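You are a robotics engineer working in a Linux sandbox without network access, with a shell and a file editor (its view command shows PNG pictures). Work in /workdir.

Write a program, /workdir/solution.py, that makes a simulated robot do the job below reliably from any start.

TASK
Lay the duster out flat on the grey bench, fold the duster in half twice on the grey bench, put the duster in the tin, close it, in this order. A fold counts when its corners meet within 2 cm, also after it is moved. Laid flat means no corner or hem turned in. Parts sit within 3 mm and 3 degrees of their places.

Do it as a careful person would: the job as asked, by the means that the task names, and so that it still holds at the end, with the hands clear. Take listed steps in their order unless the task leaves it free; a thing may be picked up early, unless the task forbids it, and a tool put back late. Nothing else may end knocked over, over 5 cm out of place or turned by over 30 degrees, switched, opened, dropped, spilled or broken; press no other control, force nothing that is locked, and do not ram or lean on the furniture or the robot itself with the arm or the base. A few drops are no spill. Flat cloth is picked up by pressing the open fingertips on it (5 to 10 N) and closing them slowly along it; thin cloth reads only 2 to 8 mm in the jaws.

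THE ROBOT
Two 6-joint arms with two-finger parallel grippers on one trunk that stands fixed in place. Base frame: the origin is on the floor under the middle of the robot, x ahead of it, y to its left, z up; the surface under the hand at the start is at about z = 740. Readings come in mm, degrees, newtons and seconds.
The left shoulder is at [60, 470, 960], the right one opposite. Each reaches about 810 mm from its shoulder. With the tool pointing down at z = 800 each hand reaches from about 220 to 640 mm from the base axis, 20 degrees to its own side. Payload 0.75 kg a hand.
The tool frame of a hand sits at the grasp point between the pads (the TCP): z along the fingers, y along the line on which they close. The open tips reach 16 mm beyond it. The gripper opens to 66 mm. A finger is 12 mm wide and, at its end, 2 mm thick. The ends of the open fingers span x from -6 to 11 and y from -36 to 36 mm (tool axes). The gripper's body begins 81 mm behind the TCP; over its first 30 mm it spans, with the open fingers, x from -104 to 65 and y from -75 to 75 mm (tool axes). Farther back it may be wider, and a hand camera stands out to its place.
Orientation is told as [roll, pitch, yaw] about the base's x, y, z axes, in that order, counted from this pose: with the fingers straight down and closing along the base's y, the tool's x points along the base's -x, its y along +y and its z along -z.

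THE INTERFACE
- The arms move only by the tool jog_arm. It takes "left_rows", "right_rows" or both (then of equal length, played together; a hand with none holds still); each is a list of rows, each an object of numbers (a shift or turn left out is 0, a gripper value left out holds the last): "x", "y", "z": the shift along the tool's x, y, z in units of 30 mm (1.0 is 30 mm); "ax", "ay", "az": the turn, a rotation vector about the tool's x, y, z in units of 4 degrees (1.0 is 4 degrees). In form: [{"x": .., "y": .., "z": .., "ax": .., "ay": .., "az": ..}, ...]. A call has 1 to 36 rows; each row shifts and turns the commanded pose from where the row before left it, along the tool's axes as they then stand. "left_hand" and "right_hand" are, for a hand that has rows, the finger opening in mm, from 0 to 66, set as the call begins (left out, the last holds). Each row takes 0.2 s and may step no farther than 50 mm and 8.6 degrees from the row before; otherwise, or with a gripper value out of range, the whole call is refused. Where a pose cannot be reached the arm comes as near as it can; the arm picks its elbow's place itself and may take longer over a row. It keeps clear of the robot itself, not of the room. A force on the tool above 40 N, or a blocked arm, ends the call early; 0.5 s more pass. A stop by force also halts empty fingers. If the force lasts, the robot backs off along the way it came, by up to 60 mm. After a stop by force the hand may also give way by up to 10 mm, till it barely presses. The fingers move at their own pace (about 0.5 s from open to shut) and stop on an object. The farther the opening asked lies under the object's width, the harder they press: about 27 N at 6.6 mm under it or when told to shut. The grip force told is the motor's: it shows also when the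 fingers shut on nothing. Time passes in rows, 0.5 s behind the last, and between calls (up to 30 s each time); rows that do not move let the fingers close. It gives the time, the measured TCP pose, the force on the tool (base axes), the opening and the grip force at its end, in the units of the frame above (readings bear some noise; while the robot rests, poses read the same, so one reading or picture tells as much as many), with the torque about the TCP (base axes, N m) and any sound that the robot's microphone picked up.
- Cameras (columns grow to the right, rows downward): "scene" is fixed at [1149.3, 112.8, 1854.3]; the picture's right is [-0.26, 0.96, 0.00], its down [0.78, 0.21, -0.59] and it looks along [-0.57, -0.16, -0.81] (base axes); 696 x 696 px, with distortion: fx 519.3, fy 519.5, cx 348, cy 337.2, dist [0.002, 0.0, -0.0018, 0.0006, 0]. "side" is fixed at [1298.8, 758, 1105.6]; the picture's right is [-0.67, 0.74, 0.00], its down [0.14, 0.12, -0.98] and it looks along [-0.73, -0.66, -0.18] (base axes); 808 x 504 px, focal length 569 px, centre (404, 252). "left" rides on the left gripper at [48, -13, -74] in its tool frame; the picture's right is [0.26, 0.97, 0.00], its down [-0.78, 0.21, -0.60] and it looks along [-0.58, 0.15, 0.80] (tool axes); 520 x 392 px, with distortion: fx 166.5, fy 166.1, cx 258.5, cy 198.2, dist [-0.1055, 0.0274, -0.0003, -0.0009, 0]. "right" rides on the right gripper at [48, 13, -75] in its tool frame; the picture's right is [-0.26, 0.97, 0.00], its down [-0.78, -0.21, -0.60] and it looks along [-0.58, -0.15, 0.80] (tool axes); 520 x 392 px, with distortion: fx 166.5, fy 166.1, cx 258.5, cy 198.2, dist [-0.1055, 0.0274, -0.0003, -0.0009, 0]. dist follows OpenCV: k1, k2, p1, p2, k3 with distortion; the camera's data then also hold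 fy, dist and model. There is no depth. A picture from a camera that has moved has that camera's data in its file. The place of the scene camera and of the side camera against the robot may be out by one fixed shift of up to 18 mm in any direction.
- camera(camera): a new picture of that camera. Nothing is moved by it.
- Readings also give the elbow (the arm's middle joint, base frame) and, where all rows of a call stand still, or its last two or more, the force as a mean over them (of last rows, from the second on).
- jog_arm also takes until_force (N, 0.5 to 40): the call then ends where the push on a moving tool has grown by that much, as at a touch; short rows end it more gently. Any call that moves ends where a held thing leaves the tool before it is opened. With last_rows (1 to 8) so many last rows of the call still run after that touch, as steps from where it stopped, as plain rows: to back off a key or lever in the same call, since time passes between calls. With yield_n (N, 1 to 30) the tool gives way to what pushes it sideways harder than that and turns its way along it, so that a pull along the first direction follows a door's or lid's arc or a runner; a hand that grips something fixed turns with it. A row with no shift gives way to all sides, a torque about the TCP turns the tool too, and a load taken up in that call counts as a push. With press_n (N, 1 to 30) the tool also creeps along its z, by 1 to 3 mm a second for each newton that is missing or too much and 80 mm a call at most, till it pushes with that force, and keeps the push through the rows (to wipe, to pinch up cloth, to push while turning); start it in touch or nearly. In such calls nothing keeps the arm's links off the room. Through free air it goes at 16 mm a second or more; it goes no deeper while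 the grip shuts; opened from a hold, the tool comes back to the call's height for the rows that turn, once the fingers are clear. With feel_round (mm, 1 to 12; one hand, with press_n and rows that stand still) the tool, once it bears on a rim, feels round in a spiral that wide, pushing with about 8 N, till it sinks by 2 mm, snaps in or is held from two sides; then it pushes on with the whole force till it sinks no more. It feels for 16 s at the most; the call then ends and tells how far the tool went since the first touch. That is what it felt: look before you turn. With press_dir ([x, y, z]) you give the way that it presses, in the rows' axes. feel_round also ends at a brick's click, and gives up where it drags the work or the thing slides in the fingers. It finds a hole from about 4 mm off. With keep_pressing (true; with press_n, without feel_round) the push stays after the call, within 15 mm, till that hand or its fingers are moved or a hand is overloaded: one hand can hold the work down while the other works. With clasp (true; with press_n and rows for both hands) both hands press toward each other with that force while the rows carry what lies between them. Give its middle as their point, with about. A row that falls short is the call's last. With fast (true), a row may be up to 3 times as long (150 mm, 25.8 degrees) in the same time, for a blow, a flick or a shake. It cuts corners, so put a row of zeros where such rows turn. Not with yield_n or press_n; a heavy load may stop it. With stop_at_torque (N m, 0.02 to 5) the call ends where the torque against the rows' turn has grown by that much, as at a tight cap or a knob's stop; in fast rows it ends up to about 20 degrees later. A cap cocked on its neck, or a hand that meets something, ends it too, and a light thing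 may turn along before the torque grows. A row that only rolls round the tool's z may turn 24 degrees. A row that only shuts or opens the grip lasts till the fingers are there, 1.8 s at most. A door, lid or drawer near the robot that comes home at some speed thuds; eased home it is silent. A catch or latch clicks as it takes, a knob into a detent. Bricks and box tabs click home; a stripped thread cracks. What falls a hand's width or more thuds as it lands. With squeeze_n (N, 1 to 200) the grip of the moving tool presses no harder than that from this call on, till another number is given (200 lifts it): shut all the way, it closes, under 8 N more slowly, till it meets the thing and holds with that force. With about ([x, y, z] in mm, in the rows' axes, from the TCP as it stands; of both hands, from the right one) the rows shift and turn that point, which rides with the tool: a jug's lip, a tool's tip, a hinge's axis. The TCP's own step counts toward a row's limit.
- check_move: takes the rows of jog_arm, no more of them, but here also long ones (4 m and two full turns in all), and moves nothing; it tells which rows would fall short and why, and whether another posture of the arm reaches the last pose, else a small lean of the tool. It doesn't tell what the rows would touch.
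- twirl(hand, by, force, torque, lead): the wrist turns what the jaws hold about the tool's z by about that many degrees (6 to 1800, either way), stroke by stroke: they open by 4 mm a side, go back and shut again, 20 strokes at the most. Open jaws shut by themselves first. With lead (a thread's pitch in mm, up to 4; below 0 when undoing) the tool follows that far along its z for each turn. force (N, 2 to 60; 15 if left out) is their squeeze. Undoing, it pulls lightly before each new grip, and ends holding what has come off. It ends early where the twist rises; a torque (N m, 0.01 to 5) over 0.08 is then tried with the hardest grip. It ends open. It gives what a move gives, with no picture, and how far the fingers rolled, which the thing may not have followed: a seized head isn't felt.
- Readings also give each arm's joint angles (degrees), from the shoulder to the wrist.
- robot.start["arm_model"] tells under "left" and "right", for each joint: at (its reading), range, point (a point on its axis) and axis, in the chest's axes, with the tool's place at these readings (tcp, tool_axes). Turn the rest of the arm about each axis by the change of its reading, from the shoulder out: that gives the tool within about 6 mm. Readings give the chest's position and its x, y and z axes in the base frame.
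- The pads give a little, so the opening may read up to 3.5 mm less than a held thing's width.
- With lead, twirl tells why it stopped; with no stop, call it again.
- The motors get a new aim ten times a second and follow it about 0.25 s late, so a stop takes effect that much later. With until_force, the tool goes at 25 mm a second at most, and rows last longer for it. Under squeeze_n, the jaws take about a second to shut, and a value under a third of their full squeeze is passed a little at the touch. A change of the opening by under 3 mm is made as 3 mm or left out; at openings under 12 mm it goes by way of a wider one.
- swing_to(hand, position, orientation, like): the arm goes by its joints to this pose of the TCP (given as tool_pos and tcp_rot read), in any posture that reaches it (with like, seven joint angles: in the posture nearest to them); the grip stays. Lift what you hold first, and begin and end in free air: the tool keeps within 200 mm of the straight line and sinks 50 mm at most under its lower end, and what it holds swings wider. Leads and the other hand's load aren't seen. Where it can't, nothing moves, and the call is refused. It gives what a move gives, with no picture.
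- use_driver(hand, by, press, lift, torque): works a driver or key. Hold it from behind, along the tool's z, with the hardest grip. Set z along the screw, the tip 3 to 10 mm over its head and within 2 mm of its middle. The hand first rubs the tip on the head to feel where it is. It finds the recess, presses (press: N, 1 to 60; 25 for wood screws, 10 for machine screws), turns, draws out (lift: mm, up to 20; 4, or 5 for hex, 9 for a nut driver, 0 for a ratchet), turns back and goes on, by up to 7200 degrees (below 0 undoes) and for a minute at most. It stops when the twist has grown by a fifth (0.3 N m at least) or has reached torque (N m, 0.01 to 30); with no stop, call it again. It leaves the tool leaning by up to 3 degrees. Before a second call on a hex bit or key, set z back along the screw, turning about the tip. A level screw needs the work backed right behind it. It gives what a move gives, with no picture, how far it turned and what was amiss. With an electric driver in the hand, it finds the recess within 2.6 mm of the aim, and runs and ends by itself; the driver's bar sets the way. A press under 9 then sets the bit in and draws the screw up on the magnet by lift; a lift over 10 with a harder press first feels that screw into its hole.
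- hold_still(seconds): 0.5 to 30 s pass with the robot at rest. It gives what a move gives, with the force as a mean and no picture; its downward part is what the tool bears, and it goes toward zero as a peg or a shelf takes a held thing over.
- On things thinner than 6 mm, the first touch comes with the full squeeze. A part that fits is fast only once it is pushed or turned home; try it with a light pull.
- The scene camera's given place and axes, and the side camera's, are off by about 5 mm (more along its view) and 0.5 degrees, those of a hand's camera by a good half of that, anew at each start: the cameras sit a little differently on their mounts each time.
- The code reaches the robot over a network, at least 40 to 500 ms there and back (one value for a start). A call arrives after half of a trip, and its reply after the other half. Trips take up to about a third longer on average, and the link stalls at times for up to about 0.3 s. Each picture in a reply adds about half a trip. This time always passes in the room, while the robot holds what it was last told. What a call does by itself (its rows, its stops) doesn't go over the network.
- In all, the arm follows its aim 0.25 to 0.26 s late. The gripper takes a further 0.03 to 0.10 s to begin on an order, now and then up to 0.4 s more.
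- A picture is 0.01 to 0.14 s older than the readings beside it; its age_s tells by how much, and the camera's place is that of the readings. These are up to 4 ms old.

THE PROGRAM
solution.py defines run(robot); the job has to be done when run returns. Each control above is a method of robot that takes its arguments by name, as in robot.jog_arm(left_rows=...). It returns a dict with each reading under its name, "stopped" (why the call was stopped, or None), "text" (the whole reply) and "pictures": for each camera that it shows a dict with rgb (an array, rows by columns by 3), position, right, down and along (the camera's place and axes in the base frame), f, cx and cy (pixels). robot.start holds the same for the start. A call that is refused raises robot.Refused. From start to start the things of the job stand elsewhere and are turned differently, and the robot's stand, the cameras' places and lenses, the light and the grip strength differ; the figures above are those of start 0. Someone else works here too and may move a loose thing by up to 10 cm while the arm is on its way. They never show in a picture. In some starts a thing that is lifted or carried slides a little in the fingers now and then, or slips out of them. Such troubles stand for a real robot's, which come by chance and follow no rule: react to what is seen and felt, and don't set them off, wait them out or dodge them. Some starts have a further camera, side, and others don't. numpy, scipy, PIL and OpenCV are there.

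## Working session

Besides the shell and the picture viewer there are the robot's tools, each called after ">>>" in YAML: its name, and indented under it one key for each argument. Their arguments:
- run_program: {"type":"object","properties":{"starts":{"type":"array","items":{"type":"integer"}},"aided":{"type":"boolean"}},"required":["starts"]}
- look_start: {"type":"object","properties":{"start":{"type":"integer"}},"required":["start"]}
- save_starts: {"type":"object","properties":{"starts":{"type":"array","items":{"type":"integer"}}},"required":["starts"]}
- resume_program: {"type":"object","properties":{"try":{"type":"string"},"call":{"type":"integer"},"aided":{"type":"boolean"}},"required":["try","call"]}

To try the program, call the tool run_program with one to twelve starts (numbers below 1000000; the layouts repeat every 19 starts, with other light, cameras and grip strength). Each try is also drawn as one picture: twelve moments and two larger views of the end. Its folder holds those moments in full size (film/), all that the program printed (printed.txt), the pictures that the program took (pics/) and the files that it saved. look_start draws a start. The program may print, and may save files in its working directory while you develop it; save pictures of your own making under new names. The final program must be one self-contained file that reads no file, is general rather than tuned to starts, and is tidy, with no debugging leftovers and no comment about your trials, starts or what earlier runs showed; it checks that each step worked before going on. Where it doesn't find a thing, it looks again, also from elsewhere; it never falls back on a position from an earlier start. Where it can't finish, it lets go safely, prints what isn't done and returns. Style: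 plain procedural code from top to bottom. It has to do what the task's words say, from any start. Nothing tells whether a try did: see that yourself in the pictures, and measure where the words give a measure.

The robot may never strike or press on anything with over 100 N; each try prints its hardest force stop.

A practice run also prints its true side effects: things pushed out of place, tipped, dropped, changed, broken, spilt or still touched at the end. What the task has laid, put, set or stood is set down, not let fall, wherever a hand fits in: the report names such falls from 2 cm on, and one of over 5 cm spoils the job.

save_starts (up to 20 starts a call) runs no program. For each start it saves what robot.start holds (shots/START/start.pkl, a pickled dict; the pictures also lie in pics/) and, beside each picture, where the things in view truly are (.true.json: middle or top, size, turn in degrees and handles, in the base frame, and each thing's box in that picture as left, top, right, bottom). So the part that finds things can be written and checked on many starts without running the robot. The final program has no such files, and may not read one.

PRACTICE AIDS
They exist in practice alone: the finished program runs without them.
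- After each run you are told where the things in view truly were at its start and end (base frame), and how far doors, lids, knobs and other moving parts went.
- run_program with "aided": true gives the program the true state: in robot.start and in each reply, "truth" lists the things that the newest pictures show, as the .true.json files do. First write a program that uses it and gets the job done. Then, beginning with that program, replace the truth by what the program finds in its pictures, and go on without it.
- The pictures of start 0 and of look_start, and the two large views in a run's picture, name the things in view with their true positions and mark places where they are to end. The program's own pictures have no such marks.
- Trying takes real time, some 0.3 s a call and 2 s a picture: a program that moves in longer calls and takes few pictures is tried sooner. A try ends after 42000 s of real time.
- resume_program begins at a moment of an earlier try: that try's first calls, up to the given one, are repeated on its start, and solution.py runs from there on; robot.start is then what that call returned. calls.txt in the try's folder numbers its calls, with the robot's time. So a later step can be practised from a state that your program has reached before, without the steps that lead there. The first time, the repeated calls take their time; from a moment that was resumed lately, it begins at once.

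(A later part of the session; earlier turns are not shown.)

```bash
cd /workdir && cat src/a_geometry.py src/c_motion.py
```

```text
"""Lays the duster flat, folds it twice, puts it in the tin and closes the tin.

Lengths are in mm and angles in degrees, in the robot's base frame. A pose is a pair
(place of the fingertips' middle, tool axes as columns).
"""
import math
from types import SimpleNamespace

import cv2
import numpy as np
from scipy.ndimage import gaussian_filter1d
from scipy.spatial.transform import Rotation

HANDS = ("left", "right")
SIDE = {"left": 1.0, "right": -1.0}
JOINTS = [0, 1, 3, 4, 5, 6]
UP = np.array([0.0, 0.0, 1.0])
DOWN_POSE = np.diag([-1.0, 1.0, -1.0])
TIP = np.array([3.0, 0.0, 16.0])            # the middle between the fingertips, in tool axes
OPEN = 66.0

BENCH_Z = 740.0
BENCH_HALF = (342.0, 592.0)
LID_HALF, LID_TOP, LID_PLATE = 87.0, 9.0, 4.0
TIN_HALF, TIN_INSIDE, TIN_HEIGHT, TIN_FLOOR = 85.0, 82.0, 43.5, 4.0
DUSTER = 244.0

FINGER_EDGES = (((6.5, 33.0, 16.0), (0.5, 33.0, 16.0), (0, -1, 0)),        # tool axes: from, to, outward
                ((-1.7, 33.0, 13.0), (-5.9, 33.0, -9.0), (-1, -0.5, 0)),
                ((8.9, 37.0, 13.0), (13.1, 44.0, -6.0), (1, 0, 0.3)))

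S = SimpleNamespace()           # all that the program knows about the robot and the room


class Trouble(Exception):
    """The job cannot be carried on."""


# ---------------------------------------------------------------- geometry

def unit(v):
    v = np.asarray(v, float)
    return v / (np.linalg.norm(v, axis=-1, keepdims=True) + 1e-12)


def norm(v):
    return float(np.linalg.norm(v))


def wrap(angle, period=360.0):
    return (angle + period / 2) % period - period / 2


def heading(v):
    return math.degrees(math.atan2(v[1], v[0]))


def toward(angle):
    return np.array([math.cos(math.radians(angle)), math.sin(math.radians(angle))])


def across(v):
    """The vector turned a quarter turn to the left, seen from above."""
    return np.array([-v[1], v[0]])


def above(xy, height):
    return np.array([xy[0], xy[1], BENCH_Z + height])


def turn(vector):
    return cv2.Rodrigues(np.radians(np.asarray(vector, float)))[0]


def turn_between(a, b):
    """The rotation vector that takes axes a to axes b."""
    return Rotation.from_matrix(b @ a.T).as_rotvec(degrees=True)


def grip_axes(yaw, lean=0.0, roll=0.0):
    """Tool axes with the camera looking toward yaw and the tips leaning that way by lean."""
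    return turn([0, 0, yaw]) @ turn([0, -lean, 0]) @ turn([roll, 0, 0]) @ DOWN_POSE


# ---------------------------------------------------------------- the arms' kinematics

def load_arm(hand, start):
    model, chest = start["arm_model"][hand], np.array(start["chest position"], float)
    u, _, vt = np.linalg.svd(np.array(model["tool_axes"], float).T)
    arm = SimpleNamespace(
        at=np.array(model["at"], float)[JOINTS], limits=np.array(model["range"], float)[JOINTS],
        points=np.array(model["point"], float)[JOINTS] + chest,
        axes=unit(np.array(model["axis"], float)[JOINTS]),
        tcp=np.array(model["tcp"], float) + chest, tool=u @ vt,
        offset=np.zeros(6), mount_error=np.zeros(6))
    picture = start["pictures"][hand]
    arm.mount = (arm.tool.T @ (picture["position"] - arm.tcp), arm.tool.T @ camera_axes(picture).T)
    return arm


def forward(arm, q):
    """TCP, tool axes and their change with each joint (mm and degrees a degree)."""
    rot, shift, axes, points = np.eye(3), np.zeros(3), [], []
    for axis, point, angle in zip(arm.axes, arm.points, q - arm.at):
        axes.append(rot @ axis)
        points.append(rot @ point + shift)
        step = turn(axis * angle)
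        shift, rot = shift + rot @ (point - step @ point), rot @ step
    tcp = rot @ arm.tcp + shift
    rates = np.vstack([np.radians(np.cross(axes, tcp - np.array(points))).T, np.array(axes).T])
    return tcp, rot @ arm.tool, rates


def inverse(arm, tcp, axes):
    """Joint angles, elbow up, for a TCP pose; None where the arm does not reach it."""
    shoulder, elbow, wrist = arm.points[1], arm.points[2], arm.points[4]
    upper, fore = norm(elbow - shoulder), norm(wrist - elbow)

    def outline(reach):
        span = norm(reach)
        rise = math.asin(reach[2] / span) + math.acos((upper**2 + span**2 - fore**2) / (2 * upper * span))
        bend = math.acos((upper**2 + fore**2 - span**2) / (2 * upper * fore))
        return np.array([heading(reach) * arm.axes[0][2], -math.degrees(rise), -math.degrees(bend)])

    reach = tcp - axes @ arm.tool.T @ (arm.tcp - wrist) - shoulder
    if not 100 < norm(reach) < upper + fore - 1:
        return None
    q = arm.at.copy()
    q[:3] += outline(reach) - outline(wrist - shoulder)
    q[3:] = 0.0, 90.0, 0.0
    _, now, rates = forward(arm, q)
    along, sideways, pointing = rates[3:, 3], rates[3:, 4], axes[:, 2]
    q[4] = math.degrees(math.acos(np.clip(pointing @ along * np.sign(along @ reach), -1, 1)))
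    flat = unit(pointing - along * (pointing @ along))
    q[3] = math.degrees(math.atan2(np.cross(now[:, 2], flat) @ along, now[:, 2] @ flat))
    _, now, rates = forward(arm, q)
    q[5] = turn_between(now, axes) @ rates[3:, 5]
    for _ in range(2):
        place, now, rates = forward(arm, q)
        q += np.linalg.lstsq(rates, np.r_[tcp - place, turn_between(now, axes)], rcond=1e-4)[0]
    return q


def joints_for(hand, pose, margin=3.0):
    """The joint readings at which the fingertips truly are at the pose, or None."""
    arm = S.arm[hand]
    q = inverse(arm, pose[0] - pose[1] @ TIP, pose[1])
    if q is None:
        return None
    q = q - arm.offset
    inside = (q > arm.limits[:, 0] + margin) & (q < arm.limits[:, 1] - margin)
    return q if inside.all() and q[4] > 12 and abs(q[3]) < 100 else None


def pose_at(hand, q):
    """Where the fingertips truly are at these joint readings."""
    tcp, axes, _ = forward(S.arm[hand], q + S.arm[hand].offset)
    return tcp + axes @ TIP, axes


# ---------------------------------------------------------------- cameras

def camera_axes(picture):
    u, _, vt = np.linalg.svd(np.array([picture["right"], picture["down"], picture["along"]], float))
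    return u @ vt


def make_view(name, picture):
    """A picture with its colours scaled so that the bench is white, and its camera."""
    rgb = picture["rgb"].astype(np.float32)
    soft = cv2.GaussianBlur(rgb, (0, 0), 2).reshape(-1, 3)[::5]
    low, high = soft.min(1), soft.max(1)
    grey = (low > 80) & (high < 1.35 * low) & (soft[:, 1] > 0.94 * soft[:, 0])
    white = np.median(soft[grey], 0) if grey.sum() > 200 else np.full(3, 180.0)
    view = SimpleNamespace(
        name=name, image=rgb / white.astype(np.float32), q=None,
        told=(np.array(picture["position"], float), camera_axes(picture).T),
        focal=np.array([picture["f"], picture.get("fy", picture["f"])], float),
        middle=np.array([picture["cx"], picture["cy"]], float),
        dist=np.array(picture.get("dist", np.zeros(5)), float))
    if name in HANDS:
        place, axes = S.arm[name].mount
        tool = view.told[1] @ axes.T
        view.q = inverse(S.arm[name], view.told[0] - tool @ place, tool)
    place_camera(view)
    return view


def place_camera(view, play=0.0):
    """Sets the view's true place and axes from the calibration."""
    if view.name in HANDS:
        arm = S.arm[view.name]
        tcp, tool, rates = forward(arm, view.q + arm.offset + play)
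        view.place = tcp + tool @ (arm.mount[0] + arm.mount_error[:3])
        view.axes = tool @ turn(arm.mount_error[3:]) @ arm.mount[1]
        view.tcp, view.tool = tcp, tool
        view.rates = np.vstack([rates[:3] + np.radians(np.cross(rates[3:].T, view.place - tcp)).T, rates[3:]])
    else:
        view.place = view.told[0] + S.scene_error[:3]
        view.axes = turn(S.scene_error[3:]) @ view.told[1]


def project(view, points):
    local = (np.asarray(points, float) - view.place) @ view.axes
    depth = np.maximum(local[..., 2], 1e-3)
    x, y = np.clip(local[..., 0] / depth, -4, 4), np.clip(local[..., 1] / depth, -4, 4)
    k1, k2, p1, p2, k3 = view.dist
    r2 = x * x + y * y
    gain = 1 + r2 * (k1 + r2 * (k2 + r2 * k3))
    bent = [x * gain + 2 * p1 * x * y + p2 * (r2 + 2 * x * x), y * gain + 2 * p2 * x * y + p1 * (r2 + 2 * y * y)]
    return np.stack(bent, -1) * view.focal + view.middle


def sample(image, pixels):
    pixels = pixels.astype(np.float32)
    return cv2.remap(image, pixels[..., 0], pixels[..., 1], cv2.INTER_LINEAR)


def plan_view(view, low, high, height, step):
    """The picture as seen from above on a level plane: rows run along x, columns along y."""
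    x, y = np.meshgrid(np.arange(low[0], high[0], step), np.arange(low[1], high[1], step), indexing="ij")
    return sample(view.image, project(view, np.stack([x, y, np.full(x.shape, BENCH_Z + height)], -1)))


def is_grey(c, least=0.55):
    return (c.min(-1) > least) & (c.max(-1) < 1.25 * c.min(-1))


def is_blue(c):
    return (c[..., 2] > 1.5 * c[..., 0]) & (c[..., 1] > 1.12 * c[..., 0]) & (c[..., 2] > 0.3)


def is_dark(c):
    return c.max(-1) < 0.36


def is_purple(c):
    return (c[..., 0] > 1.08 * c[..., 1] + 0.01) & (c[..., 2] > 1.3 * c[..., 1] + 0.03)



# ---------------------------------------------------------------- moving the arms

SAG = np.array([0.0, 0.27, 0.2, 0.6, 0.0, -0.35])       # a joint's reading less its command, without friction
STICK = np.array([0.25, 0.5, 0.42, 0.17, 0.17, 0.25])   # how far a joint trails its command


def take(reply):
    """Stores the readings of a reply."""
    S.reply = reply
    for hand in HANDS:
        arm = S.arm[hand]
        axes = Rotation.from_euler("xyz", reply[hand + "_tcp_rot"], degrees=True).as_matrix() @ DOWN_POSE
        q = inverse(arm, np.array(reply[hand + "_tool_pos"], float), axes)
        arm.q = np.array(reply[hand + "_joint angles"], float)[JOINTS] if q is None else q
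        arm.gap = reply[hand + "_finger_gap"]
        arm.force = np.array(reply.get(hand + "_mean force") or reply[hand + "_wrist_force"], float)
        arm.moment = np.array(reply[hand + "_moment"], float)
    return reply


def pose_of(hand):
    return pose_at(hand, S.arm[hand].q)


def shifted(pose, by):
    return pose[0] + np.asarray(by, float), pose[1]


def turned(pose, by):
    return pose[0], turn(by) @ pose[1]


def between(a, b, share):
    return a[0] + share * (b[0] - a[0]), turn(share * turn_between(a[1], b[1])) @ a[1]


def rows_between(a, b, step, spin):
    return max(1, math.ceil(norm(b[0] - a[0]) / step), math.ceil(norm(turn_between(a[1], b[1])) / spin))


def row_from(a, b):
    shift, spin = a[1].T @ (b[0] - a[0]) / 30, a[1].T @ turn_between(a[1], b[1]) / 4
    return dict(zip(("x", "y", "z", "ax", "ay", "az"), map(float, np.r_[shift, spin])))


def joint_leg(hand, q, goal, count):
    """Joint readings along the straight line to a pose or, where that leaves the reach, by the joints."""
    end, start = joints_for(hand, goal, 0.0), pose_at(hand, q)
    if end is None:
        raise Trouble(f"the {hand} hand cannot reach {np.round(goal[0])}")
    leg = [joints_for(hand, between(start, goal, i / count), 0.0) for i in range(1, count)] + [end]
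    if any(point is None for point in leg):
        return [q + (end - q) * (i + 1) / count for i in range(count)]
    return leg


def plan_rows(tracks):
    """Rows that take the arms along their joint readings, each joint led by as much as it trails."""
    rows = {hand: [] for hand in tracks}
    for points in zip(*tracks.values()):
        steps = {}
        for hand, q in zip(tracks, points):
            arm = S.arm[hand]
            last = forward(arm, arm.planned - SAG + STICK * arm.lead)
            arm.planned, arm.lead = q, np.clip(arm.lead + (q - arm.planned) / 0.08, -1, 1)
            steps[hand] = last, forward(arm, q - SAG + STICK * arm.lead)
        count = max(rows_between(*step, 48.0, 8.3) for step in steps.values())
        for hand, step in steps.items():
            rows[hand] += [row_from(between(*step, i / count), between(*step, (i + 1) / count)) for i in range(count)]
    return rows


def aim_of(hand):
    return pose_at(hand, S.arm[hand].planned)


def move(paths, step=30.0, grips=None, touching=False, **options):
    """Moves hands together through their lists of poses, step mm to a row. Gives why it was stopped, or None.
    Unless a hand is touching something, its next move starts from where it has got to."""
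    paths = {hand: [aim_of(hand)] + (path if isinstance(path, list) else [path]) for hand, path in paths.items()}
    tracks = {hand: [S.arm[hand].planned] for hand in paths}
    for k in range(1, max(map(len, paths.values()))):
        legs = {hand: (path[min(k, len(path)) - 1], path[min(k, len(path) - 1)]) for hand, path in paths.items()}
        count = max(rows_between(*leg, step, 6.5) for leg in legs.values())
        for hand, leg in legs.items():
            tracks[hand] += joint_leg(hand, tracks[hand][-1], leg[1], count)
    rows = plan_rows({hand: track[1:] for hand, track in tracks.items()})
    options.update({hand + "_hand": float(gap) for hand, gap in (grips or {}).items()})
    stopped = None
    for first in range(0, max(map(len, rows.values())), 36):
        if not stopped:
            part = {hand + "_rows": rows[hand][first:first + 36] for hand in rows}
            stopped = take(S.robot.jog_arm(**part, **options))["stopped"]
    for hand in paths:
        if stopped or not touching:
            S.arm[hand].planned = S.arm[hand].q
    return stopped


def still(hands, count=1, grips=None, **options):
    """Rows that do not move: for the fingers, for pressing and for a steady force reading."""
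    options.update({hand + "_hand": float(gap) for hand, gap in (grips or {}).items()})
    return take(S.robot.jog_arm(**{hand + "_rows": [{}] * count for hand in hands}, **options))


def settle(goals, within=1.5, tries=3):
    """Corrects what the soft joints leave over."""
    for _ in range(tries):
        off = {hand: goal for hand, goal in goals.items() if norm(pose_of(hand)[0] - goal[0]) > within}
        if not off:
            break
        move(off)


def look(camera):
    return make_view(camera, S.robot.camera(camera=camera)["pictures"][camera])


def within_reach(hand, pose):
    """The pose or, if the arm does not reach it, the nearest one on the way to the parking place."""
    for share in np.arange(0.0, 1.0, 0.04):
        if joints_for(hand, between(pose, parked(hand), share), 2.0) is not None:
            return between(pose, parked(hand), share)
    return parked(hand)


def raised(hand, by):
    return within_reach(hand, shifted(aim_of(hand), by * UP))


def begin(robot):
    S.robot, S.scene_error = robot, np.zeros(6)
    S.arm = {hand: load_arm(hand, robot.start) for hand in HANDS}
    take(robot.start)
    for arm in S.arm.values():
        arm.planned, arm.lead = arm.q, np.zeros(6)


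def parked(hand):
    return above((300.0, 330.0 * SIDE[hand]), 260.0), grip_axes(-30.0 * SIDE[hand])


def park(hands=HANDS):
    """Takes the hands up and out of the scene camera's view of the work."""
    away = [hand for hand in hands if norm(aim_of(hand)[0] - parked(hand)[0]) > 25]
    if away:
        move({hand: [raised(hand, max(0.0, BENCH_Z + 100 - aim_of(hand)[0][2])), parked(hand)] for hand in away}, 40.0)


def calibrate():
    """Looks at the lid, the tin and the bench from several postures and fits the arms and cameras to them."""
    scene = make_view("scene", S.robot.start["pictures"]["scene"])
    S.things = {"bench": find_bench(scene)}
    S.things.update(lid=find_lid(scene), tin=find_tin(scene))
    views = [scene] + [make_view(hand, S.robot.start["pictures"][hand]) for hand in HANDS]
    for dx, dy, height, yaw, lean in ((0, 0, 195, 0, 0), (0, -60, 145, 85, 0), (20, -40, 145, 0, 25), (0, 40, 125, -90, 0),
                                      (-20, 60, 145, -130, 0), (-60, -120, 145, -30, 10)):
        goals = {}
        for hand, name in zip(HANDS, ("lid", "tin")):
            x, y = min(S.things[name][0], 470.0) + dx, max(SIDE[hand] * S.things[name][1], 260.0) + dy
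            goals[hand] = above((x, SIDE[hand] * y), height), grip_axes(SIDE[hand] * yaw, lean)
        move({hand: [goal, goal] for hand, goal in goals.items()}, 38.0)
        views += [look(hand) for hand in HANDS]
    return adjust(views)
```

```bash
cd /workdir && cat src/d_cloth.py src/e_grips.py
```

```text
# ---------------------------------------------------------------- seeing the duster

def footprint(views, low, high, step=1.0):
    """The duster's outline on the bench: what some view shows as cloth and none as bare bench.
    Gives points 1 mm apart, anticlockwise, and for each whether bare bench was seen beside it."""
    cloth, bare = False, False
    for view in views:
        plan = plan_view(view, low, high, 1.5, step)
        purple = cv2.morphologyEx(is_purple(plan).astype(np.uint8), cv2.MORPH_CLOSE, np.ones((7, 7))) > 0
        robot = cv2.dilate((is_dark(plan) & ~purple).astype(np.uint8), np.ones((5, 5))) > 0
        cloth, bare = cloth | purple, bare | ~(purple | robot) & (plan.min(-1) > 0.3)
    mask = cv2.morphologyEx((cloth & ~bare).astype(np.uint8), cv2.MORPH_OPEN, np.ones((2, 2)))
    contours = cv2.findContours(mask, cv2.RETR_EXTERNAL, cv2.CHAIN_APPROX_NONE)[0]
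    if not contours or max(map(cv2.contourArea, contours)) * step**2 < 400:
        return None, None
    pixels = max(contours, key=cv2.contourArea)[:, 0, ::-1]
    seen = cv2.dilate(bare.astype(np.uint8), np.ones((5, 5)))[pixels[:, 0], pixels[:, 1]]
    points = gaussian_filter1d(low + step * (pixels - 0.5), 1.0, axis=0, mode="wrap")
    run = np.r_[0, np.cumsum(np.linalg.norm(np.diff(points, axis=0), axis=1))]
    even = np.arange(0, run[-1], 1.0)
    return np.c_[np.interp(even, run, points[:, 0]), np.interp(even, run, points[:, 1])], np.interp(even, run, seen) > 0.5


def line_through(points):
    """Middle, direction (first to last) and scatter of a row of points."""
    middle = points.mean(0)
    direction = np.linalg.svd(points - middle, full_matrices=False)[2][0]
    direction = direction * np.sign(direction @ (points[-1] - points[0]))
    return middle, direction, float(np.std((points - middle) @ across(direction)))


def find_corners(outline, seen):
    """The outline's pointed places, each with its two hems and how much it looks like a corner lying flat."""
    count, corners = len(outline), []
    back, ahead = unit(np.roll(outline, 14, 0) - outline), unit(np.roll(outline, -14, 0) - outline)
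    bend = wrap(np.degrees(np.arctan2(ahead[:, 1], ahead[:, 0]) - np.arctan2(-back[:, 1], -back[:, 0])))
    for i in np.flatnonzero(bend > 35):
        if bend[i] < bend[np.arange(i - 12, i + 13) % count].max() or not seen[np.arange(i - 12, i + 13) % count].all():
            continue
        lines, runs = [], []
        for way in (1, -1):
            points = outline[(i + way * np.arange(5, 200)) % count]
            run = 14
            while run < 190 and line_through(points[:run + 6])[2] < 0.45 + 0.004 * run:
                run += 6
            lines.append(line_through(points[:min(run, 50)]))
            runs.append(run + 5)
        (p, u, _), (q, v, _) = lines
        angle = wrap(heading(v) - heading(u))
        if not 30 < angle < 140:
            continue
        place = p + u * ((q - p) @ across(v)) / (u @ across(v))
        blunt = float(np.linalg.norm(outline - place, axis=1).min())
        merit = -abs(angle - 90) / 10 - max(0.0, blunt - 2.5) / 2 + min(min(runs), 60) / 30 + min(max(runs), 120) / 120
        corners.append(SimpleNamespace(place=place if blunt < 5 else outline[i], inward=unit(u + v), angle=angle,
                                       runs=runs, index=i, merit=merit))
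    return sorted(corners, key=lambda corner: -corner.merit)


def tips_of(outline):
    """The four points of the outline that span the largest quadrilateral, anticlockwise."""
    hull = cv2.convexHull(outline.astype(np.float32))[:, 0].astype(float)
    hull = hull[np.argsort([heading(point - hull.mean(0)) for point in hull])]
    best = 0.0, None
    for i, first in enumerate(hull):
        for j in range(i + 2, len(hull)):
            sides = (hull - first) @ across(hull[j] - first)
            if np.ptp(sides) > best[0]:
                best = np.ptp(sides), [i, sides.argmin(), j, sides.argmax()]
    return hull[best[1]]


def square_through(tips):
    """(x, y, yaw) of the square that fits four points best; its corners are in the points' order."""
    middle = tips.mean(0)
    spokes = sum(complex(*(tip - middle)) * (-1j) ** k for k, tip in enumerate(tips))
    return np.r_[middle, math.degrees(np.angle(spokes)) - 45.0]


# ---------------------------------------------------------------- room for the hands, and pinching cloth

HAND_BALLS = np.array([(0, 0, -50, 36), (0, 45, -112, 36), (0, -45, -112, 36), (-76, 0, -125, 36), (-36, 0, -115, 32),
                       (40, 0, -95, 26), (0, 0, -165, 45), (0, 0, -215, 45)], float)   # tool axes from the tips, radius
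DECK_X, DECK_Z = 186.0, 836.0           # the front and the top of the robot's own deck
SPAN = 56.0                             # the opening at which cloth is pinched
HOLDS = 1.2                             # the least opening that tells of cloth in the jaws


def balls(pose):
    return pose[0] + HAND_BALLS[:, :3] @ pose[1].T


def hand_gap(a, b):
    """The room between two hands at these poses."""
    radii = HAND_BALLS[:, 3]
    return float((np.linalg.norm(balls(a)[:, None] - balls(b)[None], axis=2) - radii[:, None] - radii[None]).min())


def outside_square(thing, half, points):
    """How far points lie outside a square, seen from above."""
    offsets = np.asarray(points, float)[..., :2] - thing[:2]
    over = np.abs(np.stack([offsets @ toward(thing[2]), offsets @ toward(thing[2] + 90)], -1)) - half
    return np.linalg.norm(np.maximum(over, 0), axis=-1)


def has_room(hand, pose, things=("lid", "tin")):
    """Whether the arm reaches the pose with the hand clear of the deck, the bench and the things."""
    centres, radii = balls(pose), HAND_BALLS[:, 3]
    room = [np.hypot(np.maximum(centres[:, 0] - DECK_X, 0), np.maximum(centres[:, 2] - DECK_Z, 0)) - radii,
            (centres[:, 2] - BENCH_Z - 10 - radii)[1:]]
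    tips = pose[0] + np.outer([-33.0, 0.0, 33.0], pose[1][:, 1])
    centres, radii = np.vstack([centres, tips]), np.r_[radii, 6.0, 6.0, 6.0]
    for name, half, top in (("tin", TIN_HALF, TIN_HEIGHT), ("lid", LID_HALF, LID_TOP), ("lid", 15.0, 35.0)):
        if name in things:
            over = np.maximum(centres[:, 2] - BENCH_Z - top, 0)
            room.append(np.hypot(outside_square(S.things[name], half, centres), over) - radii - 6)
    return min(map(min, room)) > 0 and joints_for(hand, pose, 6.0) is not None


def yaw_for(hand, yaw):
    """The same yaw, counted so that the wrist can turn between any two of them."""
    return wrap(yaw + 45 * SIDE[hand]) - 45 * SIDE[hand]


def pinch_choices(hand, xy, closing):
    """The ways in which a hand can pinch at xy, its fingers closing along that heading: (cost, yaw, lean)."""
    choices = []
    for yaw in (yaw_for(hand, closing + 90), yaw_for(hand, closing - 90)):
        for lean in (0.0, 12.0, -12.0, 24.0, -24.0, 34.0):
            pose = above(xy, 0.0), grip_axes(yaw, lean)
            if has_room(hand, pose) and has_room(hand, shifted(pose, 110 * UP)):
                choices.append((abs(lean) / 40 + abs(yaw + 45 * SIDE[hand]) / 200, yaw, lean))
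    return choices


def pressing(hands, force):
    """The options that make hands press straight down."""
    way = unit(np.mean([aim_of(hand)[1].T @ -UP for hand in hands], 0))
    return dict(press_n=force, press_dir=[float(v) for v in way])


def touch_down(poses, force, grips=None):
    """Sets the fingertips on the cloth at these poses and presses."""
    low = {hand: shifted(pose, 9 * UP) for hand, pose in poses.items()}
    move({hand: [shifted(pose, 40 * UP), low[hand]] for hand, pose in poses.items()}, 20.0, grips)
    settle(low, 2.0, 2)
    move({hand: shifted(pose, 2 * UP) for hand, pose in poses.items()}, 3.0, touching=True)
    still(poses, 6, **pressing(poses, force))


def level(hands, force):
    """Rolls the pressing hands till both fingertips bear alike, as the torque tells."""
    for _ in range(4):
        axes = {hand: unit(np.cross(aim_of(hand)[1][:, 1], UP)) for hand in hands}
        uneven = {hand: S.arm[hand].moment @ axes[hand] for hand in hands}
        note("level", *[f"{m:.2f}" for m in uneven.values()], quiet=True)
        goals = {hand: [turned(aim_of(hand), axes[hand] * np.clip(2.4 * moment, -0.9, 0.9))] * 2
                 for hand, moment in uneven.items() if abs(moment) > 0.13}
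        if not goals:
            break
        move(goals, touching=True, **pressing(goals, force))


def holds(hand):
    return HOLDS < S.arm[hand].gap < 15


def pinch(poses, force=8.0, tries=2):
    """Presses the open fingertips on the cloth and closes them along it. Tells whether all hands hold some."""
    empty = dict(poses)
    for _ in range(tries):
        touch_down(empty, force, {hand: SPAN for hand in empty})
        level(empty, force)
        still(empty, 2, {hand: 7.0 for hand in empty}, **pressing(empty, force))
        move({hand: [shifted(aim_of(hand), 0.3 * UP), shifted(aim_of(hand), 0.6 * UP), shifted(pose, 16 * UP)]
              for hand, pose in empty.items()}, 6.0, {hand: 0.0 for hand in empty})
        note("pinch", [(hand[0], S.arm[hand].gap, S.reply[hand + "_grip_force"]) for hand in empty])
        empty = {hand: pose for hand, pose in poses.items() if not holds(hand)}
        if not empty:
            return True
    return False


def let_go(hands):
    """Opens the fingers and draws them up off the cloth."""
    still(hands, 2, {hand: OPEN for hand in hands})
    move({hand: [raised(hand, 45.0), raised(hand, 100.0)] for hand in hands}, 20.0)


def see_corner(view, corner):
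    """The corner as a hand's own camera shows it, or None where it is not there."""
    outline, seen = footprint([view], corner.place - 130, corner.place + 130)
    if outline is None:
        return None
    near = [other for other in find_corners(outline, seen) if norm(other.place - corner.place) < 25]
    if near:
        return min(near, key=lambda other: norm(other.place - corner.place) - 3 * other.merit).place
    nearest = outline[np.linalg.norm(outline - corner.place, axis=1).argmin()]
    return nearest if norm(nearest - corner.place) < 35 else None


def hanging_pose(hand, place, yaw, middle):
    """A pose near that yaw for holding cloth at the place, with all of the hand on its own side of y = middle."""
    inward = math.copysign(1.0, -SIDE[hand] * toward(yaw)[1])
    ways = [(lean + abs(swing) + 1.5 * abs(roll), swing, lean, roll)
            for lean in (10.0, 20.0, 30.0, 40.0) for swing in (0.0, 18.0, -18.0, 36.0, -36.0) for roll in (0.0, 15.0)]
    for _, swing, lean, roll in sorted(ways):
        pose = place, turn([0, -roll, 0]) @ grip_axes(yaw + swing, inward * lean)
        if (SIDE[hand] * (balls(pose)[:, 1] - middle) - HAND_BALLS[:, 3]).min() > 3 and has_room(hand, pose, ()):
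            return pose
    return None


def hanging_poses(x, y, apart, height, yaws):
    """Poses for both hands, so far apart along y, or None."""
    poses = {hand: hanging_pose(hand, above((x, y + SIDE[hand] * apart / 2), height), yaws[hand], y) for hand in HANDS}
    return None if any(pose is None for pose in poses.values()) else poses


def stretch(most):
    """Draws the hands apart till the cloth between them is just taut. Gives how far apart they are."""
    pulls = []
    while all(map(holds, HANDS)) and aim_of("left")[0][1] - aim_of("right")[0][1] < most:
        goals = {hand: shifted(aim_of(hand), [0.0, SIDE[hand] * 4.0, 0.0]) for hand in HANDS}
        if move(goals, 2.0, touching=True):
            break
        pulls.append((S.arm["right"].force[1] - S.arm["left"].force[1]) / 2)
        if pulls[-1] > (min(pulls[:-1]) + 2.5 if pulls[:-1] else 8.5):
            break
    apart = pose_of("left")[0][1] - pose_of("right")[0][1] - 6.0
    note("taut", np.array(pulls[-5:]), apart)
    return apart


def scoop(poses, inward, force=9.0):
    """Grips all layers at an edge: the inner fingertip pins them while the outer one sweeps the edge up against it.
    The poses straddle the edge. Tells whether all hands hold cloth."""
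    touch_down(poses, force, {hand: SPAN for hand in poses})
    level(poses, force)
    for before, gap in ((SPAN, 42.0), (42.0, 28.0), (28.0, 14.0)):
        step = np.r_[inward * (before - gap) / 2, 0.0]
        move({hand: shifted(aim_of(hand), step) for hand in poses}, 30.0, {hand: gap for hand in poses},
             touching=True, **pressing(poses, force))
        note("scoop", *[(hand[0], S.arm[hand].gap, S.reply[hand + "_grip_force"], pose_of(hand)[0] - poses[hand][0]) for hand in poses])
        glance(*poses)
    step = np.r_[inward * 5.0, 0.0]
    move({hand: shifted(aim_of(hand), step) for hand in poses}, 30.0, {hand: 0.0 for hand in poses},
         touching=True, **pressing(poses, force))
    move({hand: shifted(pose, np.r_[inward * (SPAN / 2 + 3), 14.0]) for hand, pose in poses.items()}, 5.0, {hand: 0.0 for hand in poses})
    note("scooped", [(hand[0], S.arm[hand].gap, S.reply[hand + "_grip_force"]) for hand in poses])
    return all(map(holds, poses))
```

```bash
cd /workdir && cat src/f_flatten.py src/g_fold.py src/h_lid.py
```

```text
# ---------------------------------------------------------------- laying the duster flat

def see_duster():
    """Parks the hands and gives the duster's outline and where bare bench shows beside it."""
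    park()
    S.scene = look("scene")
    return footprint([S.scene], *bench_limits())


def work_middle():
    """The middle of the place where the duster is spread: within both hands' reach, between the tin and the lid."""
    right = square_corners(S.things["tin"], TIN_HALF)[:, 1].max()
    left = square_corners(S.things["lid"], LID_HALF)[:, 1].min()
    spare = max(0.0, (left - right - DUSTER) / 2 - 50)
    return np.array([420.0, np.clip(0.0, (left + right) / 2 - spare, (left + right) / 2 + spare)])


def hold_choices(hand, corner, way, body):
    """Ways to pinch a corner whose hem runs to the other hand (way 1: anticlockwise), such that the hand
    can then turn the cloth's body toward the heading body."""
    side_hem, choices = heading(corner.inward) + way * min(corner.angle, 100.0) / 2, []
    swing = wrap(body - side_hem)
    for skew in (0.0, 22.0, 45.0):
        closing = side_hem - way * skew
        reach = toward(side_hem) * INSET + toward(side_hem - 90 * way) * (13.0 + skew / 7) + toward(closing) * SPAN / 2
        for cost, yaw, lean in pinch_choices(hand, corner.place + reach, closing):
            if -165 < SIDE[hand] * (yaw + swing) < 100:
                axes = grip_axes(yaw, lean)
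                choices.append(SimpleNamespace(cost=cost + skew / 50 + abs(swing) / 150, corner=corner,
                                               yaw=yaw + swing, pose=(above(corner.place + reach, 0.0), axes)))
    return sorted(choices, key=lambda choice: choice.cost)


def choose_pair(outline, seen):
    """The two corners most likely to share a hem that both hands can pinch: (body's heading, a hold for each hand)."""
    corners, pairs, known = find_corners(outline, seen)[:6], [], {}
    for first in corners:
        for second in corners:
            apart, hem = norm(second.place - first.place), (second.index - first.index) % len(outline)
            if 90 < apart < DUSTER + 14 and hem < len(outline) / 2:
                cost = max(0.0, hem - DUSTER - 25) / 50 - first.merit - second.merit - apart / hem * apart / DUSTER
                for hands, body in ((HANDS, 0.0), (HANDS[::-1], 180.0)):
                    slant = abs(wrap(heading(across(second.place - first.place)) - body))
                    pairs += [(cost + slant / 90, body, hands, (first, second))] * (slant < 115)
    best = np.inf, None
    for cost, body, hands, ends in sorted(pairs, key=lambda pair: pair[0]):
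        if cost + 0.5 > best[0]:
            break
        keys = [(hand, corner.index, body) for hand, corner in zip(hands, ends)]
        for key, corner, way in zip(keys, ends, (1, -1)):
            if key not in known:
                known[key] = hold_choices(key[0], corner, way, body)
        for a in known[keys[0]]:
            for b in known[keys[1]]:
                if cost + a.cost + b.cost < best[0] and min(
                        hand_gap(shifted(a.pose, rise * UP), b.pose) for rise in (-25, 0, 25)) > 16:
                    best = cost + a.cost + b.cost, (body, dict(zip(hands, (a, b))))
    return best[1]


def pinch_corners(grips):
    """Looks at the corners from just above and pinches them."""
    move({hand: shifted(grip.pose, 110 * UP) for hand, grip in grips.items()}, 40.0, {hand: OPEN for hand in grips})
    poses = {}
    for hand, grip in grips.items():
        place = see_corner(look(hand), grip.corner)
        if place is None:
            return False
        poses[hand] = shifted(grip.pose, np.r_[place - grip.corner.place, 0.0])
        if joints_for(hand, poses[hand], 1.0) is None:
            return False
    return pinch(poses)


def lay_path(start, way, y, apart, yaws, points):
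    """For each hand the poses at the points (advance along x, height), or None."""
    path = [hanging_poses(start + way * advance, y, apart, height, yaws) for advance, height in points]
    return None if None in path else {hand: [poses[hand] for poses in path] for hand in HANDS}


def spread(body, grips):
    """With a corner in each hand: lifts the duster, draws its hem taut and lays it down, trailing behind the hands."""
    way, y, yaws = -toward(body)[0], work_middle()[1], {hand: grips[hand].yaw for hand in HANDS}
    apart = norm((pose_of("left")[0] - pose_of("right")[0])[:2])
    near = max(bench_limits()[0][0] + 15, 235.0)
    start = near + (0.0 if way > 0 else 335.0)
    hang = hanging_poses(np.clip(start, 300.0, 440.0), y, apart, 250.0, yaws)
    if hang is None:
        note("no hang", yaws, apart)
        return False
    move({hand: [raised(hand, 90.0), hang[hand]] for hand in HANDS}, 24.0)
    apart = stretch(300.0)
    for short in (0.0, 20.0, 40.0, 60.0, 80.0):
        first = short if way < 0 else 0.0
        last = 235.0 - (short if way > 0 else 0.0)
        path = lay_path(start, way, y, apart, yaws, ((first, 250.0), (first + 10, 200.0), (last - 30, 50.0), (last, 30.0), (last - 18, 4.0)))
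        if path is not None:
            break
    if path is None or not all(map(holds, HANDS)):
        note("no path", yaws, apart)
        return False
    move({hand: path[hand][:-1] for hand in HANDS}, 16.0)
    glance("left")
    move({hand: path[hand][-1] for hand in HANDS}, 8.0, touching=True)
    move({hand: [turned(aim_of(hand), [0.0, way * 7.0, 0.0])] * 4 for hand in HANDS}, touching=True, **pressing(HANDS, 5.0))
    glance("left")
    still(HANDS, 3, {hand: SPAN for hand in HANDS}, **pressing(HANDS, 5.0))
    glance("left")
    move({hand: within_reach(hand, shifted(aim_of(hand), [way * 75.0, SIDE[hand] * 8.0, 0.0])) for hand in HANDS}, 10.0,
         touching=True, **pressing(HANDS, 5.0))
    glance("left")
    move({hand: raised(hand, 60.0) for hand in HANDS}, 15.0)
    return True


def touch_pose(hand, places):
    """Tool axes with which the shut fingertips reach all these places on the bench."""
    out = heading(np.mean(places, 0) - S.arm[hand].points[1][:2])
    for lean in (0.0, 12.0, -12.0, 24.0, -24.0, 34.0):
        for yaw in (out, out + 40 * SIDE[hand], out - 40 * SIDE[hand]):
            axes = grip_axes(yaw, lean)
            if all(has_room(hand, (above(place, rise), axes)) for place in places for rise in (0.0, 60.0)):
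                return axes
    return None


def pull_apart(tips, goals):
    """Presses a fingertip inside each of two opposite corners and slides the corners to their goals."""
    order = np.argsort(-tips[:, 1])
    poses, shifts = {}, {}
    for hand, i in zip(HANDS, order):
        place, shifts[hand] = tips[i] + 20.0 * unit(tips[1 - i] - tips[i]), np.r_[goals[i] - tips[i], 0.0]
        axes = touch_pose(hand, [place, place + shifts[hand][:2]])
        if axes is None:
            return False
        poses[hand] = above(place, 0.0), axes
    move({hand: shifted(pose, 60 * UP) for hand, pose in poses.items()}, 40.0, {hand: 0.0 for hand in HANDS})
    touch_down(poses, 4.0)
    glance(*HANDS)
    move({hand: shifted(aim_of(hand), shifts[hand]) for hand in HANDS}, 6.0, touching=True, **pressing(HANDS, 4.0))
    glance("left")
    move({hand: raised(hand, 60.0) for hand in HANDS}, 15.0)
    return True


def smooth(outline):
    """Draws the duster's corners out to those of a square, one diagonal after the other."""
    tips = tips_of(outline)
    square = square_through(tips)
    square[0] = max(square[0], 365.0)
    goals = square_corners(square, DUSTER / 2)
    first = int(norm(tips[1] - tips[3]) < norm(tips[0] - tips[2]))
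    note("smooth", norm(tips[0] - tips[2]), norm(tips[1] - tips[3]), (goals - tips)[first::2].ravel())
    return pull_apart(tips[first::2], goals[first::2])


# ---------------------------------------------------------------- folding

def fold_path(pose, middle, way, goal):
    """A hand's poses from the pinch on the fold line, whose middle is at (x, y, heading of the lay), to the goal."""
    path = []
    for share, advance, height in ((0.0, 0.0, 50.0), (0.3, -20.0, 95.0), (1.0, -135.0, 112.0), (1.0, -105.0, 100.0), (1.0, -20.0, 30.0),
                                   (1.0, 0.0, 8.0)):
        place = middle + share * (goal - middle)
        place[:2] += advance * toward(place[2])
        path.append(shifted(carried(pose, middle, place), height * UP))
    return path


# ---------------------------------------------------------------- the lid

KNOB_HOLD = 14.0                        # the fingertips' height over the lid's underside when they hold its knob
SEATED = 40.0                           # how much higher the lid lies on the tin than on the bench


def carried(pose, start, end):
    """The hand's pose when the thing that it holds has gone from one (x, y, yaw) to another."""
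    spin = turn([0.0, 0.0, end[2] - start[2]])
    return spin @ (pose[0] - np.r_[start[:2], 0.0]) + np.r_[end[:2], 0.0], spin @ pose[1]


def locate(name, lift=0.0):
    """Finds the lid or the tin anew with the scene camera."""
    view = look("scene")
    found = find_lid(view, LID_TOP + lift) if name == "lid" else find_tin(view)
    if found is not None:
        S.things[name] = fit_thing(name, found, [view], lift)[0]
    return found is not None


def see_closely(hand, name, lift=0.0):
    """Refines the thing's place with the hand's camera. Tells whether it is where it was thought to be."""
    thing, agree = fit_thing(name, S.things[name], [look(hand)], lift)
    note("closely", hand, name, thing - S.things[name], agree, quiet=True)
    if agree >= 16 and norm((thing - S.things[name])[:2]) < 18:
        S.things[name] = thing
        return True
    return False


def knob_hold(hand, goal, lift, goal_lift):
    """A pose on the lid's knob from which the hand can carry the lid to the goal, and the goal's yaw for it."""
    lid, choices = S.things["lid"], []
    for lean in (0.0, 10.0, 20.0, 30.0):
        for yaw in lid[2] + 90.0 * np.arange(4):
            pose = above(lid, KNOB_HOLD + lift), grip_axes(yaw, lean)
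            for spin in wrap(goal[2] - lid[2], 90.0) + np.array([0.0, 90.0, -90.0]):
                end = shifted(carried(pose, lid, np.r_[goal[:2], lid[2] + spin]), (goal_lift - lift) * UP)
                if all(has_room(hand, shifted(p, rise * UP), ()) for p in (pose, end) for rise in (0.0, 75.0)):
                    awkward = abs(wrap(yaw + 25 * SIDE[hand])) + abs(wrap(yaw + spin + 25 * SIDE[hand]))
                    choices.append((10 * lean + awkward + abs(spin), pose, spin))
        if choices:
            return min(choices, key=lambda choice: choice[0])[1:]
    raise Trouble(f"the {hand} hand cannot carry the lid")


def pick_lid(hand, goal, lift=0.0, goal_lift=0.0):
    """Grips the lid's knob. Gives the pose of the hand and the lid's (x, y, yaw) as they then are, or None."""
    pose = knob_hold(hand, goal, lift, goal_lift)[0]
    move({hand: [raised(hand, max(0.0, pose[0][2] + 75 - aim_of(hand)[0][2])), shifted(pose, 75 * UP)]}, 40.0, {hand: OPEN})
    move({hand: shifted(pose, 45 * UP)}, 20.0)
    if not see_closely(hand, "lid", lift):
        return None
    pose, spin = knob_hold(hand, goal, lift, goal_lift)
    if move({hand: [shifted(pose, 28 * UP), pose]}, 10.0):
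        return None
    settle({hand: pose}, 1.5, 2)
    still([hand], 2, {hand: 0.0})
    note("knob", S.arm[hand].gap)
    if not (20 < S.arm[hand].gap < 36 and see_closely(hand, "lid", lift)):
        return None
    return pose_of(hand), S.things["lid"].copy(), spin


def move_lid(hand, goal):
    """Carries the lid to another place on the bench."""
    for _ in range(4):
        hold = pick_lid(hand, goal)
        if hold:
            pose, lid, spin = hold
            S.things["lid"] = np.r_[goal[:2], lid[2] + spin]
            end = carried(pose, lid, S.things["lid"])
            move({hand: [shifted(pose, 20 * UP), shifted(end, 20 * UP), shifted(end, 6 * UP)]}, 25.0)
            move({hand: shifted(end, -1.5 * UP)}, 3.0)
        let_go([hand])
        if hold:
            return
        park([hand])
        locate("lid")
    raise Trouble("the lid could not be moved")


def put_lid_on(hand):
    """Measures the tin from where the hand will let go of the lid, then fetches the lid and sets it on."""
    pose, spin = knob_hold(hand, S.things["tin"], 0.0, SEATED)
    end = shifted(carried(pose, S.things["lid"], np.r_[S.things["tin"][:2], S.things["lid"][2] + spin]), SEATED * UP)
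    move({hand: [shifted(end, 75 * UP), shifted(end, 45 * UP)]}, 30.0, {hand: OPEN})
    if not see_closely(hand, "tin"):
        return False
    note("tin high", gauge()[1])
    move({hand: end}, 10.0)
    see_closely(hand, "tin")
    note("tin low", gauge()[1])
    hold = pick_lid(hand, S.things["tin"], 0.0, SEATED)
    if not hold:
        return False
    note("lid held", gauge()[0])
    pose, lid, spin = hold
    tin = S.things["tin"]
    S.things["lid"] = np.r_[tin[:2], lid[2] + spin + wrap(tin[2] - lid[2] - spin, 90.0)]
    end = shifted(carried(pose, lid, S.things["lid"]), SEATED * UP)
    move({hand: [shifted(pose, 70 * UP), shifted(end, 30 * UP), shifted(end, 12 * UP)]}, 25.0)
    settle({hand: shifted(end, 12 * UP)}, 0.8, 3)
    glance(hand, "scene")
    note("hover", lid_on_tin(), pose_of(hand)[0] - end[0])
    move({hand: shifted(end, 1 * UP)}, 3.0, touching=True)
    still([hand], 5, **pressing([hand], 4.0))
    glance(hand, "scene")
    note("down", lid_on_tin(), pose_of(hand)[0] - end[0], S.arm[hand].moment * 10)
    let_go([hand])
    glance(hand, "scene", "side")
    note("free", lid_on_tin())
    return True
```

```bash
cd /workdir && cat dev/hooks.py dev/e5.py dev/e7.py; cat dev/strip.py dev/resume.py
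```

```text
# ================================================================ development hooks
import pickle, copy, traceback, base64, zlib, time as _time
np.set_printoptions(precision=1, suppress=True, linewidth=250)
LOG = []
class Spy:
    def __init__(self, robot):
        self.robot, self.start, self.Refused = robot, robot.start, robot.Refused
        self.n = CALL0
        self.truth = {t['name']: t for t in robot.start.get('truth') or []}
    def __getattr__(self, name):
        def call(**kw):
            r = getattr(self.robot, name)(**kw); self.n += 1
            self.truth.update({t['name']: t for t in r.get('truth') or []})
            e = {k: v for k, v in r.items() if k not in ('pictures',)}
            e['pictures'] = {c: {k: v for k, v in p.items() if k != 'rgb'} for c, p in (r.get('pictures') or {}).items()}
            LOG.append(('call', self.n, name, kw, e))
            return r
        return call
CALL0 = 0
def state():
    return copy.deepcopy({k: v for k, v in vars(S).items() if k not in ('robot', 'reply', 'views', 'scene')})
def mark(tag):
    LOG.append(('mark', S.robot.n, tag, state(), copy.deepcopy(S.robot.truth)))
def say(*a):
    print(f'[{S.robot.n} {S.reply["time"]:.0f}s]', *[f'{x:.1f}' if isinstance(x, float) else x for x in a])
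def true_corners():
    return np.array(S.robot.truth['duster']['own_corners'])
def dev_run(robot, body):
    t0 = _time.time(); spy = Spy(robot)
    try:
        body(spy)
    except Exception:
        print(traceback.format_exc()[-900:])
    finally:
        try: mark('end')
        except Exception: pass
        pickle.dump(LOG, open('log.pkl', 'wb')); print('wall', round(_time.time() - t0))
def restore(robot, blob):
    vars(S).update(pickle.loads(zlib.decompress(base64.b64decode(blob)))); S.robot = robot; S.reply = robot.start
def gauge():
    T = S.robot.truth; d = lambda n, k: np.r_[S.things[n][:2] - T[k]['centre'][:2], wrap(S.things[n][2] - T[k]['yaw'], 90)]
    return d('lid', 'blue lid'), d('tin', 'tin')
def note(*a, quiet=False):
    LOG.append(('note', S.robot.n, a))
    if not quiet: say(*a)
def glance(*cams):
    for c in cams:
        try: S.robot.camera(camera=c)
        except S.robot.Refused: pass
def layout(robot):
    T = {t['name']: t for t in robot.start['truth']}
    return int(np.linalg.norm(np.array(TINS) - T['tin']['centre'][:2], axis=1).argmin())
TINS = [[499, -421], [355, -218], [409, -307], [430, -221], [465, -358], [511, -316], [470, -388], [400, -286], [366, -282], [374, -369], [398, -328], [408, -233], [406, -460], [281, -322], [475, -399], [433, -280], [391, -371], [430, -285], [519, -394]]
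def lid_on_tin():
    T = S.robot.truth; l, t = T['blue lid'], T['tin']
    return np.r_[np.array(l['centre']) - t['centre'], wrap(l['yaw'] - t['yaw'], 90), l['tilt']]
def rect_of(outline):
    (cx, cy), (w, h), a = cv2.minAreaRect(outline.astype(np.float32)); 
    while abs(a) > 45: a, w, h = a - math.copysign(90, a), h, w
    return np.array([cx, cy]), np.array([w, h]), a
INSET = 18.0
def see(tag='SEE'):
    outline, seen = see_duster(); mark('see'); c, size, a = rect_of(outline); C = true_corners()
    say(tag, str(S.robot.truth['duster']['lies_open']), size, 'sides', np.linalg.norm(C - np.roll(C, 1, 0), axis=1).round(), 'diag', np.linalg.norm(C[:2] - C[2:], axis=1).round(), 'top', S.robot.truth['duster']['top_z'])
    return outline
def fold(points, closing, goal, mid):
    best = None
    opts = {h: sorted(pinch_choices(h, p, closing)) for h, p in points.items()}
    for h in opts:
        good = []
        for cost, yaw, lean in opts[h]:
            pose = above(points[h], 0), grip_axes(yaw, lean)
            if all(has_room(h, p) for p in fold_path(pose, mid, 0, goal)): good.append((cost, pose))
        opts[h] = good
    if len(opts) == 2:
        c, a, b = min(((ca + cb, a, b) for ca, a in opts['left'] for cb, b in opts['right'] if hand_gap(a, b) > 16), key=lambda t: t[0]); return dict(left=a, right=b)
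    return {h: o[0][1] for h, o in opts.items()}
def do_fold(poses, mid, goal):
    hands = list(poses)
    if not pinch(poses, 9.0): let_go(hands); return False
    paths = {h: fold_path(poses[h], mid, 0, goal) for h in hands}
    move({h: p[:1] for h, p in paths.items()}, 12.0); glance('side', hands[0]); say('up50', true_corners().ravel())
    move({h: p[1:3] for h, p in paths.items()}, 14.0); glance('side', 'scene'); say('hang', true_corners().ravel())
    move({h: p[3:] for h, p in paths.items()}, 14.0); glance('side', hands[0]); say('down', true_corners().ravel())
    let_go(hands); return True
def folds():
    sq = square_through(tips_of(see())); a = wrap(sq[2], 90); c = sq[:2]
    mid = np.r_[c, a + 180]; goal = np.array([300., 0., 180.])
    poses = fold({h: c + SIDE[h] * toward(a + 90) * 106 for h in HANDS}, a, goal, mid)
    move({h: shifted(poses[h], 110 * UP) for h in HANDS}, 40.0, {h: OPEN for h in HANDS})
    for h in HANDS:
        o = footprint([look(h)], c - 200, c + 200)[0]; d = square_through(tips_of(o))[:2] - c; say(h, d); poses[h] = shifted(poses[h], np.r_[np.clip(d, -10, 10), 0])
    if not do_fold(poses, mid, goal): return
    c, size, a = rect_of(see('F1')); say(true_corners().ravel()); h = 'left'
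    mid = np.r_[c, a + 90]; goal = np.array([c[0], 90., 90.])
    poses = fold({h: c}, a + 90, goal, mid)
    move({h: shifted(poses[h], 130 * UP)}, 40.0, {h: OPEN}); d = rect_of(footprint([look(h)], c - 200, c + 200)[0])[0] - c; say(h, d); poses[h] = shifted(poses[h], np.r_[np.clip(d, -10, 10), 0])
    do_fold(poses, mid, goal); see('F2'); say(true_corners().ravel())
def body(robot):
    name = resumed(robot)
    if 'start17' in name: return folds()
    for i in range(3): smooth(see())
    see()
def run(robot): dev_run(robot, body)
def corners(tag): say(tag, true_corners().ravel())
def body(robot):
    resumed(robot); c, size, a = rect_of(see('F1')); h = 'right'; u = toward(a); v = across(u)
    p = c + u * 12 + v * (size[1] / 2 - 22); pose = above(p, 0), grip_axes(a, 24); assert has_room(h, pose)
    move({h: shifted(pose, 90 * UP)}, 40.0, {h: OPEN}); o = footprint([look(h)], c - 200, c + 200)[0]
    band = o[abs((o - p) @ u) < 8]; hi, lo = ((band - p) @ v).max(), ((band - p) @ v).min(); say(hi, lo)
    pose = shifted(pose, np.r_[v * (hi - 22), 0])
    scoop({h: pose}, -v); glance('side', h); corners('got')
    start = shifted(pose, np.r_[-v * 28, 0]); R = 122 - 50
    def at(s, z, roll): return turned(shifted(start, np.r_[-v * s, z]), np.r_[u * roll, 0])
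    move({h: [at(25, 42, 0), at(R, 60, 0)]}, 10.0); glance('side', h); corners('top')
    move({h: [at(2 * R - 30, 42, 15), at(2 * R - 4, 14, 30)]}, 10.0); glance('side', h); corners('over')
    still([h], 2, {h: 40.}); glance('side', h); corners('open')
    move({h: [at(2 * R + 35, 26, 30), at(2 * R + 60, 80, 30)]}, 10.0); glance('side', h); see('F2'); corners('')
# usage: strip.py cols run first last  -> all pictures taken, cropped round the duster
exec(open('/workdir/dev/lib.py').read())
cols=int(sys.argv[1]); L=[]; W=1400//cols
for spec in sys.argv[2:]:
    run,a,b=spec.split(':')[:3]; only=spec.split(':')[3:]; log=load_run(run); use([e for e in log if e[0]=='mark'][0])
    for e in log:
        if e[0]=='call' and e[2]=='camera' and int(a)<=e[1]<=int(b) and (not only or e[3]['camera'] in only):
            c,p=pic(e); rgb=p['rgb']; m=is_purple(cv2.blur(rgb,(3,3)).astype(np.float32)/180); m=cv2.morphologyEx(m.astype(np.uint8),cv2.MORPH_OPEN,np.ones((3,3)))
            n,lab,stt,cen=cv2.connectedComponentsWithStats(m)
            if c in HANDS or n<2: crop=rgb[40:,30:-30]
            else:
                k=1+stt[1:,4].argmax(); x,y=stt[k,0]+stt[k,2]//2,stt[k,1]+stt[k,3]//2; r=int(max(55,stt[k,2]*0.62,stt[k,3]*0.8)); crop=rgb[max(0,y-r*3//4):y+r*3//4,max(0,x-r):x+r]
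            L.append(label(cv2.resize(crop,(W,W*3//4),interpolation=cv2.INTER_CUBIC),f'{run[-7:]} {e[1]} {c}'))
sheet(L,cols)
# usage: resume.py run:call ... > dev/blobs.py
exec(open('/workdir/dev/lib.py').read())
import base64, zlib
print('BLOBS = [')
for a in sys.argv[1:]:
    run, n = a.split(':'); n = int(n); log = load_run(run)
    m = [e for e in log if e[0] == 'mark' and e[1] == n][-1]; t = [e for e in log if e[0] == 'call' and e[1] <= n and 'time' in e[4]][-1][4]['time']
    key = m[4]['duster']['own_corners'] if m[4] and 'duster' in m[4] else None
    print(f' ({key}, {t}, {n}, {a!r}, {base64.b64encode(zlib.compress(pickle.dumps(m[3]))).decode()!r}),')
print(']')
print('''def resumed(robot):
    D = robot.truth.get('duster')
    key, t, n, name, blob = min(BLOBS, key=lambda b: norm(np.array(b[0]) - D['own_corners'])) if D and len(BLOBS) > 1 else BLOBS[0]
    restore(robot, blob); robot.n = n; S.reply = {'time': t}; print('resumed', name); mark('cal'); return name''')
```

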